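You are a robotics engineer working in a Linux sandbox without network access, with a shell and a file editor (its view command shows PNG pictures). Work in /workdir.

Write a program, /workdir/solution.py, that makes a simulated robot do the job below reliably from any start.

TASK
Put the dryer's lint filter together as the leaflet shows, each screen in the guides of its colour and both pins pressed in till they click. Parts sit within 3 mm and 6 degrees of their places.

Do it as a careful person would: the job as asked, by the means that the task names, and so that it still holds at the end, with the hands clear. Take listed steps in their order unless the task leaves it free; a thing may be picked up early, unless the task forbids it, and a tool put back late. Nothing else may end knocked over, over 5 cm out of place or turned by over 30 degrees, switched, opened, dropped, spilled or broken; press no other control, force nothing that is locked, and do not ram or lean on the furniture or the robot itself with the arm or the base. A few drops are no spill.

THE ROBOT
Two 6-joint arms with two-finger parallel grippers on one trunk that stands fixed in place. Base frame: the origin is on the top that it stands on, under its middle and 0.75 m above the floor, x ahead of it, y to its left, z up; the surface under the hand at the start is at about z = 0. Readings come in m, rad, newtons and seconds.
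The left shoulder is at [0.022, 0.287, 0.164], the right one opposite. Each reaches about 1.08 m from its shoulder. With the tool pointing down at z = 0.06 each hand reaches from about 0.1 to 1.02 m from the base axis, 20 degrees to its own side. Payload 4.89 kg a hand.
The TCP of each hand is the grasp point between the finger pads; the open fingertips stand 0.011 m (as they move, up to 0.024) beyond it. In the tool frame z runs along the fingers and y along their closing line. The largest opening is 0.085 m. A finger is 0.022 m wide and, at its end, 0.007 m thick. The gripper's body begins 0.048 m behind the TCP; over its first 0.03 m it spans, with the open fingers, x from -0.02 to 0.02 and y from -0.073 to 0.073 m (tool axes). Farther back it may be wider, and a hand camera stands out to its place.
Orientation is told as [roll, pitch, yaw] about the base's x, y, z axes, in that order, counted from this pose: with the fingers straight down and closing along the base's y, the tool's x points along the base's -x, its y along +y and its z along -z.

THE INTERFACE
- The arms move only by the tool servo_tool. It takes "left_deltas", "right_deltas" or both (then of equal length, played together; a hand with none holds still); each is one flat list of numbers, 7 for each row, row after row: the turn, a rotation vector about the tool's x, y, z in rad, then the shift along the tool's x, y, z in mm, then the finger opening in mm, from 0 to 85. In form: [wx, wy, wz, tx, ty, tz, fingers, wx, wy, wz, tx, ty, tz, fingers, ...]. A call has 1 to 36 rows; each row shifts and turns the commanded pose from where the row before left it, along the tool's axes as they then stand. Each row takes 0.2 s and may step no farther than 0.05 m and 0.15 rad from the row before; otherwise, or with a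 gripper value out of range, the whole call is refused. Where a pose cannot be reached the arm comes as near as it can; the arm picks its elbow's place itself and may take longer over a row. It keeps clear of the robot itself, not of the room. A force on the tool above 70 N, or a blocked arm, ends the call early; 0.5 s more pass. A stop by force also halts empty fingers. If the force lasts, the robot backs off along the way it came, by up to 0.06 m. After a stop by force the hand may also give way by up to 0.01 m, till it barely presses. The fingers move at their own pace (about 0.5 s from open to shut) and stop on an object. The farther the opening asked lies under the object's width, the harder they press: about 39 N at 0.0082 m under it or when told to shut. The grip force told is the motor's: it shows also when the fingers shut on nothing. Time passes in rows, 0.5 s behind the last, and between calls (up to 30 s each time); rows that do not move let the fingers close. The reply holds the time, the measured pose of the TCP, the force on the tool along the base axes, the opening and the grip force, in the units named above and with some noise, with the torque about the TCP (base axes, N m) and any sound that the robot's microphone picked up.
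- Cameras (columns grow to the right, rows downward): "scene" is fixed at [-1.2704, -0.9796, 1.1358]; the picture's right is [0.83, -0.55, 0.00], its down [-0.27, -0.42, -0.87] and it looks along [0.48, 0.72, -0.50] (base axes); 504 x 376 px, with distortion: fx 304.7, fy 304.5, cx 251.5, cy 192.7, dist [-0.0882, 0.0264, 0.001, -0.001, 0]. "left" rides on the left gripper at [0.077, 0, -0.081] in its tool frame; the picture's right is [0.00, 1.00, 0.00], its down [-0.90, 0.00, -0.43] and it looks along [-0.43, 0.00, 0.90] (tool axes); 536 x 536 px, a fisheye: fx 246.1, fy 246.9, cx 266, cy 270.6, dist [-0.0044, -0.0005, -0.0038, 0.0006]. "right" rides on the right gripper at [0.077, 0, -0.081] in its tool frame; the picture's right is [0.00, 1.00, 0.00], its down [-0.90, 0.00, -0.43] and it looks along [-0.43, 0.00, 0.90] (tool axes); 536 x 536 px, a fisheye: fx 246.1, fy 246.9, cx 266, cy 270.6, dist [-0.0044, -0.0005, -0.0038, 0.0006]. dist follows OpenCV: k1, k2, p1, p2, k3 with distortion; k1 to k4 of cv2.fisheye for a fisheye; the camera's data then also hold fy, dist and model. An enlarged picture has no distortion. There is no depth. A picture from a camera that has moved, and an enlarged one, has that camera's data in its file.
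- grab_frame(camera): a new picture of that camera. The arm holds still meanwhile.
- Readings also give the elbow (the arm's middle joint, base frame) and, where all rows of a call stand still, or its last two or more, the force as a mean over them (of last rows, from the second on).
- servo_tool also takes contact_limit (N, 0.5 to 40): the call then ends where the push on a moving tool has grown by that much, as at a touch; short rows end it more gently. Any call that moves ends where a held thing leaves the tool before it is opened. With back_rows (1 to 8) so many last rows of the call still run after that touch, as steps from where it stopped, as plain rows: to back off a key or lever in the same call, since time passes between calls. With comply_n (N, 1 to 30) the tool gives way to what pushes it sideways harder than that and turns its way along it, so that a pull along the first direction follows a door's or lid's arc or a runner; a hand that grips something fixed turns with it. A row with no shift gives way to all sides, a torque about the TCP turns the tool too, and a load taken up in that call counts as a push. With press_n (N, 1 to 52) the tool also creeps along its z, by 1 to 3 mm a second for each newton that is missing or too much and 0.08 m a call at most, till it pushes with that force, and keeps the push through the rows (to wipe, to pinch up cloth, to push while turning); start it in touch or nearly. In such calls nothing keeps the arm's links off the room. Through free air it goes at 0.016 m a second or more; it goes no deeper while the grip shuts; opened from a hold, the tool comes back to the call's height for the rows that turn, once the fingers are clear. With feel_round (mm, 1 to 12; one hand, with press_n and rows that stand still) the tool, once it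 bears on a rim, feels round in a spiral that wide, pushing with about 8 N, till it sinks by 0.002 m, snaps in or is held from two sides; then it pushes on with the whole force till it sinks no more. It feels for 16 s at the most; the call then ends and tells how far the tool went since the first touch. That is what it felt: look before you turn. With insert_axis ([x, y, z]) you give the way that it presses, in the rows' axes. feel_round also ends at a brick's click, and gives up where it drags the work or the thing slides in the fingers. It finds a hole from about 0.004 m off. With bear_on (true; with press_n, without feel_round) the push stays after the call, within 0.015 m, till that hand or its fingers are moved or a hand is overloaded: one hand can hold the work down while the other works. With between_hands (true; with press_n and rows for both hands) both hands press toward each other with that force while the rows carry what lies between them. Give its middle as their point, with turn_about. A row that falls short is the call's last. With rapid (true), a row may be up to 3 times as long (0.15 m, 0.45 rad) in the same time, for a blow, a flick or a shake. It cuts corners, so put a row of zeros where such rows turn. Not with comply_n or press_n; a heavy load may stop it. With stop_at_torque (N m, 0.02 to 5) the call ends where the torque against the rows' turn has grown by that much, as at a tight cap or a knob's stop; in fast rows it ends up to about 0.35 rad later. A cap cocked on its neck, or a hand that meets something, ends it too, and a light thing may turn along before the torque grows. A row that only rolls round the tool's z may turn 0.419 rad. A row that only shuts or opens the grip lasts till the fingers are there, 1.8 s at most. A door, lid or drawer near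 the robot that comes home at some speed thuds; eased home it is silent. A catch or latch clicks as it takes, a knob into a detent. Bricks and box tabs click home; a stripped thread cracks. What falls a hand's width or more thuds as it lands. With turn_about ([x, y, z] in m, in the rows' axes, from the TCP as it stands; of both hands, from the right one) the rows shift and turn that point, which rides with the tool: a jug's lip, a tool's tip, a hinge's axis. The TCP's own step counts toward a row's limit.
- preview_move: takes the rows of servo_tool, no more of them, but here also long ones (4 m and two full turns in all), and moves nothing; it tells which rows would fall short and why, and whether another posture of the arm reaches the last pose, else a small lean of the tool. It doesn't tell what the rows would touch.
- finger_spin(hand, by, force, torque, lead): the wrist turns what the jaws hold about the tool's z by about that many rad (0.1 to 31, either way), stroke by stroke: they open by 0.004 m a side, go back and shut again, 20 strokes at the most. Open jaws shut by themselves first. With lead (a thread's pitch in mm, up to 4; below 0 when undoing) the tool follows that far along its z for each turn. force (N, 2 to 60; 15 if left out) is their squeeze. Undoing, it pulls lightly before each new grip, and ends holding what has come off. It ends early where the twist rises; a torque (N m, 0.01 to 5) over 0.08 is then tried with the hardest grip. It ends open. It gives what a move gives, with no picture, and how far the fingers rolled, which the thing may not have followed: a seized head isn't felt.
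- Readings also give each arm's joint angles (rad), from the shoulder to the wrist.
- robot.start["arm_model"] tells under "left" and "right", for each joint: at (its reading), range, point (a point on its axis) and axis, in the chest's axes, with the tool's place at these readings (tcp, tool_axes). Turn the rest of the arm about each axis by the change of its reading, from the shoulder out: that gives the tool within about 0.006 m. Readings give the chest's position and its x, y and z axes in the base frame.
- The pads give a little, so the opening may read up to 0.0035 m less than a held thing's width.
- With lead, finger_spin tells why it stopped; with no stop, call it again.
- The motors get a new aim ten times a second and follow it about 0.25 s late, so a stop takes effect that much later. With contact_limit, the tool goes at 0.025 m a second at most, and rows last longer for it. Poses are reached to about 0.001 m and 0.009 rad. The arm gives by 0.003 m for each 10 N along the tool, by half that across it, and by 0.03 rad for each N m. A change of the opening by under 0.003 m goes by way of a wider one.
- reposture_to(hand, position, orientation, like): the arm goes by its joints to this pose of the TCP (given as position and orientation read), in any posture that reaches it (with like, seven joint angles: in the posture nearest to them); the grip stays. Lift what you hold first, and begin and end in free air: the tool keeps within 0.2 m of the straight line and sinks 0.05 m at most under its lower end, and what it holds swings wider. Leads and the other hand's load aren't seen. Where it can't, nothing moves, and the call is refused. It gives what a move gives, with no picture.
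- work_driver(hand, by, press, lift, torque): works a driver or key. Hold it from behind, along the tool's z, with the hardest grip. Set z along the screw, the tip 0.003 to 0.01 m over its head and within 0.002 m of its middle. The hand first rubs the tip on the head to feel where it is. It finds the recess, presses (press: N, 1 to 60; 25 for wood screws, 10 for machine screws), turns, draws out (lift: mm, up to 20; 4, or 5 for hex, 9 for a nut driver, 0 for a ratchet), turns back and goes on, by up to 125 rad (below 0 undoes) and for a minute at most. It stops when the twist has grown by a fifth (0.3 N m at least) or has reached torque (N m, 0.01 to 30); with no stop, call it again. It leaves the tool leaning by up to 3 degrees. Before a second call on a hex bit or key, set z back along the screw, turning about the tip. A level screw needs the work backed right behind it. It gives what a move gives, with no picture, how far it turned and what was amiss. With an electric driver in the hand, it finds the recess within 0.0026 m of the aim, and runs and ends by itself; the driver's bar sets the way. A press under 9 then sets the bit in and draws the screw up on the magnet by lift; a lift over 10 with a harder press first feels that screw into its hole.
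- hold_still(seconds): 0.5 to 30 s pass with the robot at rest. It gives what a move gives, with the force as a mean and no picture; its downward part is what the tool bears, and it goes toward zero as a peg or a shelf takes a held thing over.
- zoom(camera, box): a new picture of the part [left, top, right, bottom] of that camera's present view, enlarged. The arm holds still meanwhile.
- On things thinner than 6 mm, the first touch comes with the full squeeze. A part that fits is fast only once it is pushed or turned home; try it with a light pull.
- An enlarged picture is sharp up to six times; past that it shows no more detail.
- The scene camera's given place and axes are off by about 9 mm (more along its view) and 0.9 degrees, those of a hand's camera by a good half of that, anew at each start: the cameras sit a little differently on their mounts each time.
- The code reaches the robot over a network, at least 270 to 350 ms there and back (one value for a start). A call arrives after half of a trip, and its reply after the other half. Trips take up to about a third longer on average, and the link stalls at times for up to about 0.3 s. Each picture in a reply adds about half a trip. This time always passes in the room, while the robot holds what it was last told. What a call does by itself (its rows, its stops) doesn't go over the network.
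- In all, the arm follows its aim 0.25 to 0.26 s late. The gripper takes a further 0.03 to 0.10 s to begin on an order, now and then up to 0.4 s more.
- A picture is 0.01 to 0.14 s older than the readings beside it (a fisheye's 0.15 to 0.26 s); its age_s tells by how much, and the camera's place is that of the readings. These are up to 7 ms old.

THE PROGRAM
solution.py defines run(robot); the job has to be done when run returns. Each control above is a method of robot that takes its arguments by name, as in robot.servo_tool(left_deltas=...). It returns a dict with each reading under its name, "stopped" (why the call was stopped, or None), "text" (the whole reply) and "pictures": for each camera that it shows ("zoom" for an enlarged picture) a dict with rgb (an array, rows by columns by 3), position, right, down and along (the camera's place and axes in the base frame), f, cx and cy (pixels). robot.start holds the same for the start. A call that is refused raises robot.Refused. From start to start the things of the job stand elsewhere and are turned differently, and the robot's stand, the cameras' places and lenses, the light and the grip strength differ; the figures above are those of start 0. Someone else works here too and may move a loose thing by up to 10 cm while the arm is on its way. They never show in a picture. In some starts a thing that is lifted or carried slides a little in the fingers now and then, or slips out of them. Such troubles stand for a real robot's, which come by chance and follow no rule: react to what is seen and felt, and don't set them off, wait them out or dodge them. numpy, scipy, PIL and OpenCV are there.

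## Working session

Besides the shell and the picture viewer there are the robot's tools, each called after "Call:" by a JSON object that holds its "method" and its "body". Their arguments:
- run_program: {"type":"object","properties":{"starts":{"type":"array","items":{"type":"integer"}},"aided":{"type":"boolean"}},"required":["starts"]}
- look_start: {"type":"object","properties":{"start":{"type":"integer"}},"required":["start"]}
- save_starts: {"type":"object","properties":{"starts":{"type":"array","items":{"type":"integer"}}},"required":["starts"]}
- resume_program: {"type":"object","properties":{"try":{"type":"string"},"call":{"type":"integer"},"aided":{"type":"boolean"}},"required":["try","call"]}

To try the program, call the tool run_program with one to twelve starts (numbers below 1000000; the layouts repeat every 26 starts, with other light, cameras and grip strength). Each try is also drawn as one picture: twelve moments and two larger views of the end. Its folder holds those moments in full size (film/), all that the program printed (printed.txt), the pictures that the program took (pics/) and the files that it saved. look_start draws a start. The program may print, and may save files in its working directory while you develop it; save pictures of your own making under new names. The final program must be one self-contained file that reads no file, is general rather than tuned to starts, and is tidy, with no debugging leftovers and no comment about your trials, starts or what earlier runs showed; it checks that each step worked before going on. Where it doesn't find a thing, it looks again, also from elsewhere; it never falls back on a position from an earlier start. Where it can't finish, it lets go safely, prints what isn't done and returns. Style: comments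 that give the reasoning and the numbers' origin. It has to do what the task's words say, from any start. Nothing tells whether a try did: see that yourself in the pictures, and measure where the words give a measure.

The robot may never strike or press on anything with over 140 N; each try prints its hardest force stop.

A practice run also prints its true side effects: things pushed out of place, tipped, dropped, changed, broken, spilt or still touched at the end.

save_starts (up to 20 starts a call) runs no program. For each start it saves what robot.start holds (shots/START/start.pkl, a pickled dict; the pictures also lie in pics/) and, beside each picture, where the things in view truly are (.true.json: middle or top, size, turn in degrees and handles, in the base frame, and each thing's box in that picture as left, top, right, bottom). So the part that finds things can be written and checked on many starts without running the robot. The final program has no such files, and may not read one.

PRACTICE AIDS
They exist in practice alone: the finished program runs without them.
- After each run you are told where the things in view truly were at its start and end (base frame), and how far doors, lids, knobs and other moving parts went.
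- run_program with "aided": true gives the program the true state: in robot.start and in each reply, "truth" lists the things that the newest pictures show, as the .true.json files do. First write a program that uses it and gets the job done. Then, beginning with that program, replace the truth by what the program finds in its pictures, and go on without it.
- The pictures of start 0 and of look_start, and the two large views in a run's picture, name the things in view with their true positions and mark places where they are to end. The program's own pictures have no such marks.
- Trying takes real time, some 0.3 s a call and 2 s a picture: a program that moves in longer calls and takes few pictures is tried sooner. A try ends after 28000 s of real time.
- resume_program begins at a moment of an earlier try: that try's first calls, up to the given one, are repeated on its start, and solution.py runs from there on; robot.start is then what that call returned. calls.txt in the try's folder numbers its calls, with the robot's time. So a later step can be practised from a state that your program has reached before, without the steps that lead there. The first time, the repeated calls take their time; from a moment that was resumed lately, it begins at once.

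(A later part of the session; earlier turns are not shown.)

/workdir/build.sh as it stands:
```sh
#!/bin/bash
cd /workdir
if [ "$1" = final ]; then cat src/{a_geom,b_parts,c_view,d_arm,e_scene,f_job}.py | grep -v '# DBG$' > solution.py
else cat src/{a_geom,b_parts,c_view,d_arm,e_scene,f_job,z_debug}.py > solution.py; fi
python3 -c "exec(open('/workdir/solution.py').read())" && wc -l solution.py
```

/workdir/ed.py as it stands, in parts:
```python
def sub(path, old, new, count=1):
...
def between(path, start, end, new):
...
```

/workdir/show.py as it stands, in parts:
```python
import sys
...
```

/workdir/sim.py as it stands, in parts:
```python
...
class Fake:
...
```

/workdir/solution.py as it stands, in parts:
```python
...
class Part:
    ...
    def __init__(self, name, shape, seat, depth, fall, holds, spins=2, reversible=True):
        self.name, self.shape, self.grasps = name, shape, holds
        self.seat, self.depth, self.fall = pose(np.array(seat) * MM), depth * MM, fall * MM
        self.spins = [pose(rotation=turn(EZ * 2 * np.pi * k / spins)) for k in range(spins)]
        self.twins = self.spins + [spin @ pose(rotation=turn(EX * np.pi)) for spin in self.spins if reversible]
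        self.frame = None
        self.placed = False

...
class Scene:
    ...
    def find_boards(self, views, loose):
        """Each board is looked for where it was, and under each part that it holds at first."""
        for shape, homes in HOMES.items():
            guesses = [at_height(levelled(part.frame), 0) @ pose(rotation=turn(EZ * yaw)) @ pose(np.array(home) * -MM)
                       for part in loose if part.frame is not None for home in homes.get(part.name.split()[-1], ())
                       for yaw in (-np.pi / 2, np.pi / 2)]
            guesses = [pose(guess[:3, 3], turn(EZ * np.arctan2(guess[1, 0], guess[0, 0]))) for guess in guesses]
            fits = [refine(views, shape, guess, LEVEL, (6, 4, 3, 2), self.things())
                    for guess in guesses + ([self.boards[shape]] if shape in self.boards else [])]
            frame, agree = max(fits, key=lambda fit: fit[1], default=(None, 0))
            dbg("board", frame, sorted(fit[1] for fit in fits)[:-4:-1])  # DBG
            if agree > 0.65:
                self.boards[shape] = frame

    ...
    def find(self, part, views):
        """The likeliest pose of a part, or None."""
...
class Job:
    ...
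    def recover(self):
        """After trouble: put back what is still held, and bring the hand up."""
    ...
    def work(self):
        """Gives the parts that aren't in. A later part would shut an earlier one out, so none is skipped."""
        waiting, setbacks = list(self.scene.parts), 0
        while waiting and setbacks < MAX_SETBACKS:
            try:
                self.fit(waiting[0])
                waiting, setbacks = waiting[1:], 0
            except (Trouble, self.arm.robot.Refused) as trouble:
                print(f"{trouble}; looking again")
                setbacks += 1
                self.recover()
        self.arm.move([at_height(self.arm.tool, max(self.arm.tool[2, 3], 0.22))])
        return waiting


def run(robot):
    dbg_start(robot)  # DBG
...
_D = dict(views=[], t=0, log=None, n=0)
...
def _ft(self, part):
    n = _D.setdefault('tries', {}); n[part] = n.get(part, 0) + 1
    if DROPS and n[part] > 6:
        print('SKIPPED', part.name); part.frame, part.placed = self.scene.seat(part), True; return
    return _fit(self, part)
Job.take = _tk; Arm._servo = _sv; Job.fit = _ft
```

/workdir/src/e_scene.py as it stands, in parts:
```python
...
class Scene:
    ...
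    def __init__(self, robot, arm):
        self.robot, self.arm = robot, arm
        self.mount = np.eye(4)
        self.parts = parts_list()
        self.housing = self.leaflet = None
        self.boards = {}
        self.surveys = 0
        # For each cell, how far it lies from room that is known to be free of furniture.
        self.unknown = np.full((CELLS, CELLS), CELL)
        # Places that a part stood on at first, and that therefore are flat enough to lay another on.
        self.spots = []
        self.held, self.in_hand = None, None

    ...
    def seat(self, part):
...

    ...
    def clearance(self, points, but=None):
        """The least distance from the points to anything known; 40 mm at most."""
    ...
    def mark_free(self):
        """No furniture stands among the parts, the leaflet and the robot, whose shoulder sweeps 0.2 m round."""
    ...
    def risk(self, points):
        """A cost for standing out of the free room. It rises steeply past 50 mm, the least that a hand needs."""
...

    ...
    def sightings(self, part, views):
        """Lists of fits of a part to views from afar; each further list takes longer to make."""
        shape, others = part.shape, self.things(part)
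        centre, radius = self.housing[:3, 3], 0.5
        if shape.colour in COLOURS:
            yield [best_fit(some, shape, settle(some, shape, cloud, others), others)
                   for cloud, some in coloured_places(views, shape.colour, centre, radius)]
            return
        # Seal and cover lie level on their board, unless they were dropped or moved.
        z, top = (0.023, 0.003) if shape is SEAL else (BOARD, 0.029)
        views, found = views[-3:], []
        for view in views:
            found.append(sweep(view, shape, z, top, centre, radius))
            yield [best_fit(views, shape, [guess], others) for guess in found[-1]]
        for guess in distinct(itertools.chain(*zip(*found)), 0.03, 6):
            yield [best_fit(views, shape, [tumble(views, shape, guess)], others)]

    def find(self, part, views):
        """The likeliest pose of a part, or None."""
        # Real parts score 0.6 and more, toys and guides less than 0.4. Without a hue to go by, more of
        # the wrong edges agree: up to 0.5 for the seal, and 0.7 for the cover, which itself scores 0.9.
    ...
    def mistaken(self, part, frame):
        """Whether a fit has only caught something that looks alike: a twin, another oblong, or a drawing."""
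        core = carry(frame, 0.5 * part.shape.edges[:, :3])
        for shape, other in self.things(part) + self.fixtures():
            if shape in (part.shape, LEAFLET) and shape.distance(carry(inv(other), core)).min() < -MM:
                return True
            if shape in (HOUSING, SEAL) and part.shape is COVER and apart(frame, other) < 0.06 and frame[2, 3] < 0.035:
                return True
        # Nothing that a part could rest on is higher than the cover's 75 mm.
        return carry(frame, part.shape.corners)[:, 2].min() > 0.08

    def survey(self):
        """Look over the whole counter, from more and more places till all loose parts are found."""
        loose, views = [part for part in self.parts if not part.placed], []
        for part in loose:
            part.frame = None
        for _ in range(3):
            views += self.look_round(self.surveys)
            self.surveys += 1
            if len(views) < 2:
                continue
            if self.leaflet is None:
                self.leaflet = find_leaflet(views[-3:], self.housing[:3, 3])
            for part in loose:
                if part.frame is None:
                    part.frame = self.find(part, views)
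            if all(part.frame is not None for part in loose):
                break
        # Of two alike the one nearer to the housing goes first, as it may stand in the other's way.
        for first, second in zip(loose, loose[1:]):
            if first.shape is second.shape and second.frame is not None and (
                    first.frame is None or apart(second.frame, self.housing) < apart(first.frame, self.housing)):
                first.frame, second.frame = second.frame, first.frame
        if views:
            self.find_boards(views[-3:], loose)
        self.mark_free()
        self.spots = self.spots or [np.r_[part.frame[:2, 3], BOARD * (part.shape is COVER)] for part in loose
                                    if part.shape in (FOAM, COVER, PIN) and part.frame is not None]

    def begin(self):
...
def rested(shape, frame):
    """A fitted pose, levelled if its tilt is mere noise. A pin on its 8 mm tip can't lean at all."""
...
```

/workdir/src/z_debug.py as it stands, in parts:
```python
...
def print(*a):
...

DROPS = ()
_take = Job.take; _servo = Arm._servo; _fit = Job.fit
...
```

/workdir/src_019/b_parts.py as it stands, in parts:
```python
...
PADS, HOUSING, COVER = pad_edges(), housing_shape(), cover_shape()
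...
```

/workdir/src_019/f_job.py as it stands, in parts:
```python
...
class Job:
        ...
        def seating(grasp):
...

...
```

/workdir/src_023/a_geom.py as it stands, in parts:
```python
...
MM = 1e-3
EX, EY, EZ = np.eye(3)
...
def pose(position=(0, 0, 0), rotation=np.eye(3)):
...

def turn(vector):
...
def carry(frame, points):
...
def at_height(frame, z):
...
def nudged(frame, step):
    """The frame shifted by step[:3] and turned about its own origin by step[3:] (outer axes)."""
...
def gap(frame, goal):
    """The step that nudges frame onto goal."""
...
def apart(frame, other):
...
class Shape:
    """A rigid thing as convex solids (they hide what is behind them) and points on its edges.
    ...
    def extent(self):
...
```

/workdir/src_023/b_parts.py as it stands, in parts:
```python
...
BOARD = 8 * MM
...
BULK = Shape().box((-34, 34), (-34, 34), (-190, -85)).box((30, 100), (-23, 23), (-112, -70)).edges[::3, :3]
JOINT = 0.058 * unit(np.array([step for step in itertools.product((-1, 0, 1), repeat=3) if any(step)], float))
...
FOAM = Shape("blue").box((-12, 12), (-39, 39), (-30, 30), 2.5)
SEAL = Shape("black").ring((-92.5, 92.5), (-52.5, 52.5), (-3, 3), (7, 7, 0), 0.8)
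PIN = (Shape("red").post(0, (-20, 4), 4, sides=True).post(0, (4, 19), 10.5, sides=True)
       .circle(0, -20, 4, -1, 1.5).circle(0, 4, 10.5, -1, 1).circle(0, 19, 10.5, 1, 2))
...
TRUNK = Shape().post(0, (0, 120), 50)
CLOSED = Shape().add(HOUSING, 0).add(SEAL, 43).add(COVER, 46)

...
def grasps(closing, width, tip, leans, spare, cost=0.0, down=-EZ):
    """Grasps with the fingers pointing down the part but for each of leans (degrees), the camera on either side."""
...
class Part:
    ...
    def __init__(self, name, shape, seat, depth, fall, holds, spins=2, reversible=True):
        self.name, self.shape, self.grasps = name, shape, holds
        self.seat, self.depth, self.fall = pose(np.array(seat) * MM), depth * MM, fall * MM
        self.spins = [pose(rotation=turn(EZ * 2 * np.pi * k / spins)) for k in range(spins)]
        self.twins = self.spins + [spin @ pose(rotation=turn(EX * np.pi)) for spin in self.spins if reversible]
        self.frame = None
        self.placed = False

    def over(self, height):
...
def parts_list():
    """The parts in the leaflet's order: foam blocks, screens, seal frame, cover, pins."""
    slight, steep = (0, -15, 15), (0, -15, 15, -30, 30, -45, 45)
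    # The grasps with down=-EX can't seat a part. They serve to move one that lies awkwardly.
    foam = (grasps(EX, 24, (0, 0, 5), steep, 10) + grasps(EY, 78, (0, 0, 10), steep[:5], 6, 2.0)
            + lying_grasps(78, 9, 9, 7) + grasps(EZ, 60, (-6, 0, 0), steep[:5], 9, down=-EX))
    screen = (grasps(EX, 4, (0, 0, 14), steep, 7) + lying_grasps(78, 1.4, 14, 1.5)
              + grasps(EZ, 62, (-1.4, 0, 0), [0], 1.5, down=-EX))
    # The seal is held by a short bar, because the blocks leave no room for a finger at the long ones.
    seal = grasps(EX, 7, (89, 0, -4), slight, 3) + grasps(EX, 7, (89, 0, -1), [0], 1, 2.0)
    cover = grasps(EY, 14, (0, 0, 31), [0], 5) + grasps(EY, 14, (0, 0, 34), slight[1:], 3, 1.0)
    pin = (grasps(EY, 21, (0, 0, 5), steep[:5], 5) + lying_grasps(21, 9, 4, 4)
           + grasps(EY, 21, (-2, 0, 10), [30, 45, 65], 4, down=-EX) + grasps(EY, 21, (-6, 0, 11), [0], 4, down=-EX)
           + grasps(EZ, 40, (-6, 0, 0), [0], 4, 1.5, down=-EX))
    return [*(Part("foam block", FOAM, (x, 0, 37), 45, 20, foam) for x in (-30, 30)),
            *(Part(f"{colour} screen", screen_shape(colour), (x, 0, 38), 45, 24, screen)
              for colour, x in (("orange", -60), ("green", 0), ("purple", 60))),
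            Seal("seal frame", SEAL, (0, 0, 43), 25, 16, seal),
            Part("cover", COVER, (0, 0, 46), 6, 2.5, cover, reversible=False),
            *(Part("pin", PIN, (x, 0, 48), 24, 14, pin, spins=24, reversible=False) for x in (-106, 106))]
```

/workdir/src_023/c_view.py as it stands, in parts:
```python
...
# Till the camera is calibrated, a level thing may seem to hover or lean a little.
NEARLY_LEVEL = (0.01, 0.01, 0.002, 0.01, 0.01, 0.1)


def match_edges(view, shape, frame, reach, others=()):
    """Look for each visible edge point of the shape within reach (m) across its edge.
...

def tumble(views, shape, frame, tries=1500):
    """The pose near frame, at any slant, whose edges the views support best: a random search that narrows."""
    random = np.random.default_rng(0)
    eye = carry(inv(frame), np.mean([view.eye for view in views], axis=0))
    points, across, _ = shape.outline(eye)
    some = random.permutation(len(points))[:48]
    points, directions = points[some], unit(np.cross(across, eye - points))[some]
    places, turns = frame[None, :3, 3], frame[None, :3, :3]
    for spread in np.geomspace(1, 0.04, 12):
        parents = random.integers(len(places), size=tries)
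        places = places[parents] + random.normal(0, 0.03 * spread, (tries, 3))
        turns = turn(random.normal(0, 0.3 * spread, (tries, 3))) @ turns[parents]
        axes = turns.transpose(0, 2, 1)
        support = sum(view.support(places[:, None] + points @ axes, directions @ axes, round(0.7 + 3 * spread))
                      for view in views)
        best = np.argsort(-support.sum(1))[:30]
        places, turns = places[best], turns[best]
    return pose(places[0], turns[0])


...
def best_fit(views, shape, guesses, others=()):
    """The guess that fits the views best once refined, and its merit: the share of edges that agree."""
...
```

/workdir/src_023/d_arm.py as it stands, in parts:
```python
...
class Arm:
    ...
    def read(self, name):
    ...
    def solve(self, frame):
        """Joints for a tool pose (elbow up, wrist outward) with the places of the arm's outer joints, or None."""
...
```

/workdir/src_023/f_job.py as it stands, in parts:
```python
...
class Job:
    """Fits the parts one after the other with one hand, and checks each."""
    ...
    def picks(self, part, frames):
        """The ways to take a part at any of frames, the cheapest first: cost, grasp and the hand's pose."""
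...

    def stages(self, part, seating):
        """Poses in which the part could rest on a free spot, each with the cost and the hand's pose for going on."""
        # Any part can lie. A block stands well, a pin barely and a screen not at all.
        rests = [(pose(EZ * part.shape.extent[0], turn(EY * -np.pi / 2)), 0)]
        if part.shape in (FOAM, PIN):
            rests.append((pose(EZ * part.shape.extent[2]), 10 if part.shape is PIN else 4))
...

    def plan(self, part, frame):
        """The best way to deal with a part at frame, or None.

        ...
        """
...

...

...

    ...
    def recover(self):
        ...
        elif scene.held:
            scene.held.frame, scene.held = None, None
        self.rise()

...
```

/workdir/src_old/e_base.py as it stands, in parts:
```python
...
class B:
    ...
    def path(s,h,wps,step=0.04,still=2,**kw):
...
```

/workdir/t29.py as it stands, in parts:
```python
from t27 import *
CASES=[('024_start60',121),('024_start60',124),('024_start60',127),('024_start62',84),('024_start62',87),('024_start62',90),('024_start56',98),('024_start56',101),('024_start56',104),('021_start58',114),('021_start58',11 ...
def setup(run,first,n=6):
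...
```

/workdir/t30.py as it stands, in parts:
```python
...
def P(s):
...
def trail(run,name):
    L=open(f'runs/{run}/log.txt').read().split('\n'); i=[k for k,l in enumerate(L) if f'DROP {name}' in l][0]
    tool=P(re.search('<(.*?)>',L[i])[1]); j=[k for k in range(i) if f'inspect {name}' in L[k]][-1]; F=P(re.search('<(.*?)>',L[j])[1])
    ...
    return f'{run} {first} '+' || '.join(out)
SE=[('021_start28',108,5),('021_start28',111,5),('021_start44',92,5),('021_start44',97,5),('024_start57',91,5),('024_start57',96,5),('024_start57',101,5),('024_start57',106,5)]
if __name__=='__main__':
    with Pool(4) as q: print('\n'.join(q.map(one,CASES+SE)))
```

```bash
cd /workdir && cat > /tmp/e.py <<'EOF'
from ed import *
sub('c_view','''def tumble(views, shape, frame, tries=1500):
    """The pose near frame, at any slant, whose edges the views support best: a random search that narrows."""
''','''def tumble(views, shape, frame, housing, tries=1500):
    """The pose near frame, at any slant, whose edges the views support best: a random search that narrows.

    Edges that would lie in the counter or the housing count against it, or it would settle on the housing's own.
    """
''')
sub('c_view','''        support = sum(view.support(places[:, None] + points @ axes, directions @ axes, round(0.7 + 3 * spread))
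                      for view in views)
        best = np.argsort(-support.sum(1))[:30]
''','''        marks = places[:, None] + points @ axes
        support = sum(view.support(marks, directions @ axes, round(0.7 + 3 * spread)) for view in views)
        buried = np.all(np.abs(carry(inv(housing), marks)) < HOUSING_BODY, axis=-1) | (marks[..., 2] < -5 * MM)
        best = np.argsort(-np.where(buried, -1, support).sum(1))[:30]
''')
sub('b_parts','''CLOSED = Shape()''','''HOUSING_BODY = np.array([94, 54, 52]) * MM
CLOSED = Shape()''')
sub('e_scene','''        # Seal and cover lie level on their board, unless they were dropped or moved.
        z, top = (0.023, 0.003) if shape is SEAL else (BOARD, 0.029)
        views, found = views[-3:], []
        for view in views:
''','''        views, found = views[-3:], []

        def slanted(guesses):
            return [best_fit(views, shape, [tumble(views, shape, guess, self.housing)], others) for guess in guesses]

        yield slanted(part.trail)
        # Seal and cover lie level on their board, unless they were dropped or moved.
        z, top = (0.023, 0.003) if shape is SEAL else (BOARD, 0.029)
        for view in views:
''')
sub('e_scene','''            yield [best_fit(views, shape, [tumble(views, shape, guess)], others)]
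''','''            yield slanted([guess])
''')
sub('e_scene','''        # Nothing that a part could rest on is higher than the cover's 75 mm.
        return carry(frame, part.shape.corners)[:, 2].min() > 0.08
''','''        # It rests on the counter at the lowest, and on the cover, 75 mm up, at the highest.
        return not -0.012 < carry(frame, part.shape.corners)[:, 2].min() < 0.08
''')
sub('e_scene','''        # Places that a part stood on at first, and that therefore are flat enough to lay another on.
        self.spots = []
''','')
sub('e_scene','''        self.spots = self.spots or [np.r_[part.frame[:2, 3], BOARD * (part.shape is COVER)] for part in loose
                                    if part.shape in (FOAM, COVER, PIN) and part.frame is not None]
''','''        for part in loose:
            part.home = part.frame if part.home is None else part.home

    def spots(self):
        """Places that a part stood on at first, and that therefore are flat enough to lay another on."""
        return [np.r_[part.home[:2, 3], BOARD * (part.shape is COVER)] for part in self.parts
                if part.shape in (FOAM, COVER, PIN) and part.home is not None]
''')
sub('b_parts','''        self.frame = None
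        self.placed = False
''','''        # Its pose now and when it was first seen, and poses along the way on which it last slipped out.
        self.frame, self.home, self.trail = None, None, []
        self.placed = False
''')
sub('f_job','''            scene.held.frame, scene.held = None, None
''','''            start, end = self.origin @ scene.in_hand, self.arm.tool @ scene.in_hand
            scene.held.trail = [at_height(nudged(start, gap(start, end) * k / 4), 0.03) for k in (4, 3, 2, 1)]
            scene.held.frame, scene.held = None, None
''')
between('f_job','    def stages(self, part, seating):','    def plan(self, part, frame):','''    def rests(self, part):
        """Poses in which the part could be set down for another grasp, each with a cost for the risk of a fall."""
        if part.shape is SEAL:
            return [(part.home @ twin, 0) for twin in part.twins if (part.home @ twin)[2, 2] > 0]
        # Any part can lie. A block stands well, a pin barely and a screen not at all.
        sides = [(pose(EZ * part.shape.extent[0], turn(EY * -np.pi / 2)), 0)]
        if part.shape in (FOAM, PIN):
            sides.append((pose(EZ * part.shape.extent[2]), 10 if part.shape is PIN else 4))
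        return [(pose(spot, turn(EZ * yaw)) @ side, doubt) for spot in self.scene.spots()
                for side, doubt in sides for yaw in np.radians(range(0, 360, 30))]

    def stages(self, part, seating):
        """The rests that are free, each with the cost and the hand's pose for going on from there."""
        for laid, doubt in self.rests(part):
            if self.scene.clearance(carry(laid, part.shape.edges[:, :3]) + EZ * 8 * MM, part) > 5 * MM:
                # A grasp that can't seat it may still bring it to a further stage, at a high cost.
                ways = [(cost + min(seating(grasp), 25), tool) for cost, grasp, tool in self.picks(part, [laid])]
                cost, tool = min(ways, key=lambda way: way[0], default=(np.inf, None))
                yield laid, doubt + cost, tool

''')
sub('b_parts','''              + grasps(EZ, 62, (-1.4, 0, 0), [0], 1.5, down=-EX))
''','''              + grasps(EZ, 62, (-1.4, 0, 0), [0], 1.5, down=-EX) + grasps(EZ, 62, (-1.4, 28, 0), slight, 1.5, 1.0, -EX)
              + grasps(EY, 78, (-1.4, 0, 0), [0], 1.5, 1.0, -EX) + grasps(EY, 78, (-1.4, 0, 20), slight, 1.5, 2.0, -EX))
''')
sub('b_parts','''    # The seal is held by a short bar, because the blocks leave no room for a finger at the long ones.
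    seal = grasps(EX, 7, (89, 0, -4), slight, 3) + grasps(EX, 7, (89, 0, -1), [0], 1, 2.0)
''','''    # The seal is seated by a short bar, because the blocks leave no room for a finger at the long ones.
    seal = (grasps(EX, 7, (89, 0, -4), slight, 3) + grasps(EX, 7, (89, 0, -1), [0], 1, 2.0)
            + grasps(EY, 7, (0, 49, -4), slight, 3) + grasps(EY, 7, (55, 49, -4), slight, 3)
            + grasps(EY, 7, (-55, 49, -4), slight, 3))
''')
EOF
cat ed.py; python3 -c "import sys; sys.path.insert(0,'.'); exec(open('/tmp/e.py').read())"; ./build.sh; grep -n 'def plan' src/f_job.py
cat > t31.py <<'EOF'
# rebuild the scene of a logged moment and plan there
from t30 import *
def scene_at(run,view):
    job=Job(Fake()); sc=job.scene; D=lib.views(run); L=[l for l in open(f'runs/{run}/log.txt') if len(l.split())>3 and l.split()[1][1:].lstrip('-').isdigit() and int(l.split()[1][1:])<=view]
    sc.housing=[d['fits'][k][0] for d in D[:view+1] for k in ('housing','closed') if k in d['fits']][-1]
    done=0; seen={}; lastv=None; nb=0
    for l in L:
        t=l.split(); m=re.search('<(.*?)>',l)
        if t[3]=='leaflet': sc.leaflet=P(m[1])
        if t[3]=='board':
            if m and float(re.search(r'\(([\d.]+)',l)[1])>.65: sc.boards[(RACKS,RAILS)[nb%2]]=P(m[1])
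            nb+=1
            if nb%2==0: sc.mark_free()
        if t[3]=='survey':
            if t[1]!=lastv: seen={}; lastv=t[1]
            c=[p for p in sc.parts if not p.placed and p.name.split()[0]==t[4]]; k=seen.get(t[4],0); seen[t[4]]=k+1
            if m and k<len(c): p=c[k]; p.frame=rested(p.shape,P(m[1])); p.home=p.frame if p.home is None else p.home
        if t[3]=='inspect' and m:
            c=[p for p in sc.parts if not p.placed and p.name.split()[0]==t[4]]; F=rested(c[0].shape,P(m[1]))
            if len(c)>1 and c[1].frame is not None and apart(c[1].frame,F)<apart(c[0].frame,F): c[1].frame=c[0].frame
            cur=c[0]; cur.frame=F
            for q in sc.parts[:sc.parts.index(cur)]: q.frame,q.placed=sc.seat(q),True
        if t[3]=='seated' and t[4] in ('foam','pin'): cur.frame,cur.placed=sc.seat(cur),True
    job.arm.tool=mk(D[view]).tool
    return job,cur
if __name__=='__main__':
    for a in sys.argv[1:]:
        run,vs=a.split(':')
        for v in vs.split(','):
            job,p=scene_at(run,int(v)); t=time.time(); w=job.plan(p,p.frame)
            print(a,p.name,fmt(p.frame),'%.1f'%LOG[-1][1],w and (w[0].width,fmt(w[1]),w[2] is not None and fmt(w[2]),'risk %.1f'%job.scene.risk(np.vstack([carry(w[1],BULK),(job.arm.solve(w[1])[1][:,None]+JOINT).reshape(-1,3)]))),'%.0fs'%(time.time()-t))
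EOF
python3 t31.py 024_start53:71 024_start56:75 024_start60:50,69 024_start63:62,71,82 024_start66:53,70
```

```text
def sub(path, old, new, count=1):
    p=path if path.endswith('.py') else '/workdir/src/'+path+'.py'; s=open(p).read()
    assert s.count(old)>=1, ('missing', path, old[:70])
    assert count!=1 or s.count(old)==1, ('ambiguous', path, old[:70])
    open(p,'w').write(s.replace(old,new))
def between(path, start, end, new):
    p=path if path.endswith('.py') else '/workdir/src/'+path+'.py'; s=open(p).read()
    assert s.count(start)==1, ('start', s.count(start), start)
    i=s.index(start); j=s.index(end,i+1) if end else len(s)
    open(p,'w').write(s[:i]+new+s[j:])
1882 solution.py
90:    def plan(self, part, frame):
024_start53:71 seal frame <250 -139 31|1 -13 65> 7.9 (0.007, '<206 -117 52|180 -2 -115>', '<250 -245 23|0 -0 89>', 'risk 0.0') 1s
024_start56:75 seal frame <250 -134 46|-14 -11 111> 7.8 (0.007, '<284 -219 49|169 -1 -159>', '<246 -253 23|0 -0 90>', 'risk 0.0') 1s
024_start60:50,69 green screen <368 293 37|-82 38 -94> inf None 0s
024_start60:50,69 green screen <360 296 33|-88 -38 87> inf None 0s
024_start63:62,71,82 purple screen <240 151 2|178 -87 111> 13.7 (0.078, '<240 152 14|180 3 109>', '<149 285 2|0 -90 0>', 'risk 0.0') 2s
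024_start63:62,71,82 purple screen <240 151 2|-169 84 -61> 15.7 (0.078, '<246 133 16|179 6 109>', '<149 285 2|0 -90 0>', 'risk 0.0') 2s
024_start63:62,71,82 purple screen <240 151 2|4 -86 104> 13.7 (0.078, '<240 152 14|-180 4 109>', '<149 285 2|0 -90 0>', 'risk 0.0') 2s
024_start66:53,70 green screen <326 290 22|-90 -74 -178> 25.1 (0.078, '<322 309 37|162 24 84>', False, 'risk 15.6') 1s
024_start66:53,70 purple screen <298 171 12|4 -86 -109> 8.7 (0.078, '<302 189 29|180 21 75>', False, 'risk 0.0') 0s<sys>:0: UserWarning: Gimbal lock detected. Setting third angle to zero since it is not possible to uniquely determine all angles.
```

```bash
cd /workdir && cat > /tmp/e.py <<'EOF'
from ed import *
sub('b_parts','''        self.name, self.shape, self.grasps = name, shape, holds
''','''        self.name, self.kind, self.shape, self.grasps = name, name.split()[-1], shape, holds
''')
sub('e_scene','homes.get(part.name.split()[-1], ())','homes.get(part.kind, ())')
sub('f_job','''                self.recover()
        self.arm''','''                self.recover()
                if setbacks % 3 == 0:
                    # The leaflet leaves the order within a step free, and one part may be in the other's way.
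                    alike = sum(part.kind == waiting[0].kind for part in waiting)
                    waiting.insert(alike - 1, waiting.pop(0))
        self.arm''')
sub('z_debug',"n[part] > 6:\n        print('SKIPPED', part.name); part.frame, part.placed = self.scene.seat(part), True; return","n[part] > 6:\n        print('SKIPPED', part.name); part.frame, part.placed = self.scene.seat(part), True\n        if part.shape in (SEAL, COVER): _D['end'] = 1\n        return\n    if _D.get('end'): return")
EOF
python3 -c "import sys; sys.path.insert(0,'.'); exec(open('/tmp/e.py').read())"; ./build.sh; sed -i 's/^DROPS = ()/DROPS = (2, 5, 6, 8)/' solution.py; cat > /tmp/t.py <<'EOF'
from t30 import *
for run,first,n in (('024_start60',121,6),('024_start62',84,6),('024_start56',98,6),('021_start58',114,6),('021_start58',119,6),('024_start57',96,5)):
    sc,V,p=setup(run,first,n); start,end=trail(run,p.name); t=time.time()
    p.trail=[at_height(nudged(start, gap(start, end) * k / 4), 0.03) for k in (4, 3, 2, 1)]; sc.find(p,V)
    print(run,first,fmt(end),' '.join(fmt(f)+'%.2f'%a for f,a in LOG[-1][2]),'%.0fs'%(time.time()-t))
EOF
PYTHONPATH=. python3 /tmp/t.py
```

```text
1889 solution.pyTraceback (most recent call last):
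  File "/tmp/t.py", line 1, in <module>
    from t30 import *
  File "/workdir/t30.py", line 1, in <module>
    from t29 import *
  File "/workdir/t29.py", line 1, in <module>
    from t27 import *
  File "/workdir/t27.py", line 1, in <module>
    from sim import *
  File "/workdir/sim.py", line 3, in <module>
    for f in ('a_geom','b_parts','c_view','d_arm','e_scene','f_job'): exec(open(f'/workdir/src/{f}.py').read())
                                                                      ~~~~^^^^^^^^^^^^^^^^^^^^^^^^^^^^^^^^^^^^^
  File "<string>", line 6, in <module>
ModuleNotFoundError: No module named 'cv2'
```

```bash
cd /workdir && cp /tmp/t.py t32.py && python3 t32.py && python3 show.py 021_start58:114,115,119 0.8 3 -p
```

```text
024_start60 121 <252 41 88|0 0 112> <264 -73 31|33 3 64>0.79 <264 -73 31|33 3 64>0.79 5s
024_start62 84 <281 -93 88|-0 -0 38> <243 -117 44|44 8 47>0.85 6s
024_start56 98 <251 -155 85|-0 0 104>  23s
021_start58 114 <375 19 87|0 0 91>  25s
021_start58 119 <375 19 87|0 0 91>  22s
024_start57 96 <221 10 99|0 -4 49> <223 -39 48|37 -9 48>0.72 <223 -39 48|37 -9 48>0.72 <223 -39 48|38 -9 48>0.72 5s
```

View /workdir/v/a.png

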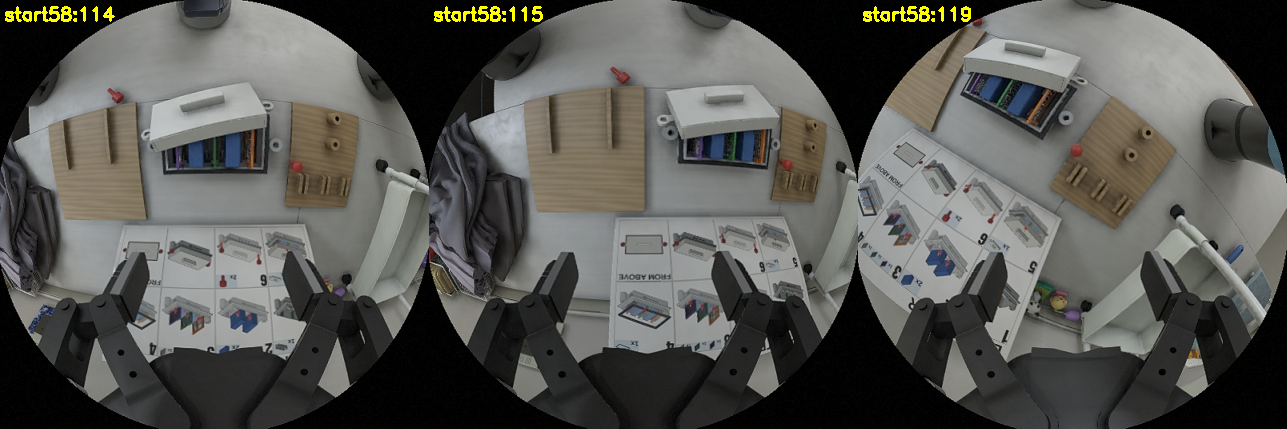

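```bash
cd /workdir && cat > /tmp/e.py <<'EOF'
from ed import *
sub('c_view','''    random = np.random.default_rng(0)
''','',2)
sub('c_view','random.','RANDOM.',9)
sub('c_view','''NEARLY_LEVEL = (0.01, 0.01, 0.002, 0.01, 0.01, 0.1)
''','''NEARLY_LEVEL = (0.01, 0.01, 0.002, 0.01, 0.01, 0.1)
# The random searches share one sequence, so that a search that is repeated tries other poses.
RANDOM = np.random.default_rng(0)
''')
EOF
python3 -c "import sys; sys.path.insert(0,'.'); exec(open('/tmp/e.py').read())"; grep -n -i 'random' src/c_view.py | cut -c1-150; ./build.sh; sed -i 's/^DROPS = ()/DROPS = (2, 5, 6, 8)/' solution.py
```

```text
123:# The random searches share one sequence, so that a search that is repeated tries other poses.
124:RANDOM = np.random.default_rng(0)
265:    """The pose near frame, at any slant, whose edges the views support best: a random search that narrows.
271:    some = RANDOM.permutation(len(points))[:48]
275:        parents = RANDOM.integers(len(places), size=tries)
276:        places = places[parents] + RANDOM.normal(0, 0.03 * spread, (tries, 3))
277:        turns = turn(RANDOM.normal(0, 0.3 * spread, (tries, 3))) @ turns[parents]
334:    point, first, second, rounding = np.split(shape.edges[RANDOM.permutation(len(shape.edges))[:48]], [3, 6, 9], 1)
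336:    places = cloud[RANDOM.integers(len(cloud), size=tries)]
337:    turns = (turn(EZ * RANDOM.uniform(0, 2 * np.pi, (tries, 1)))
1889 solution.py
```

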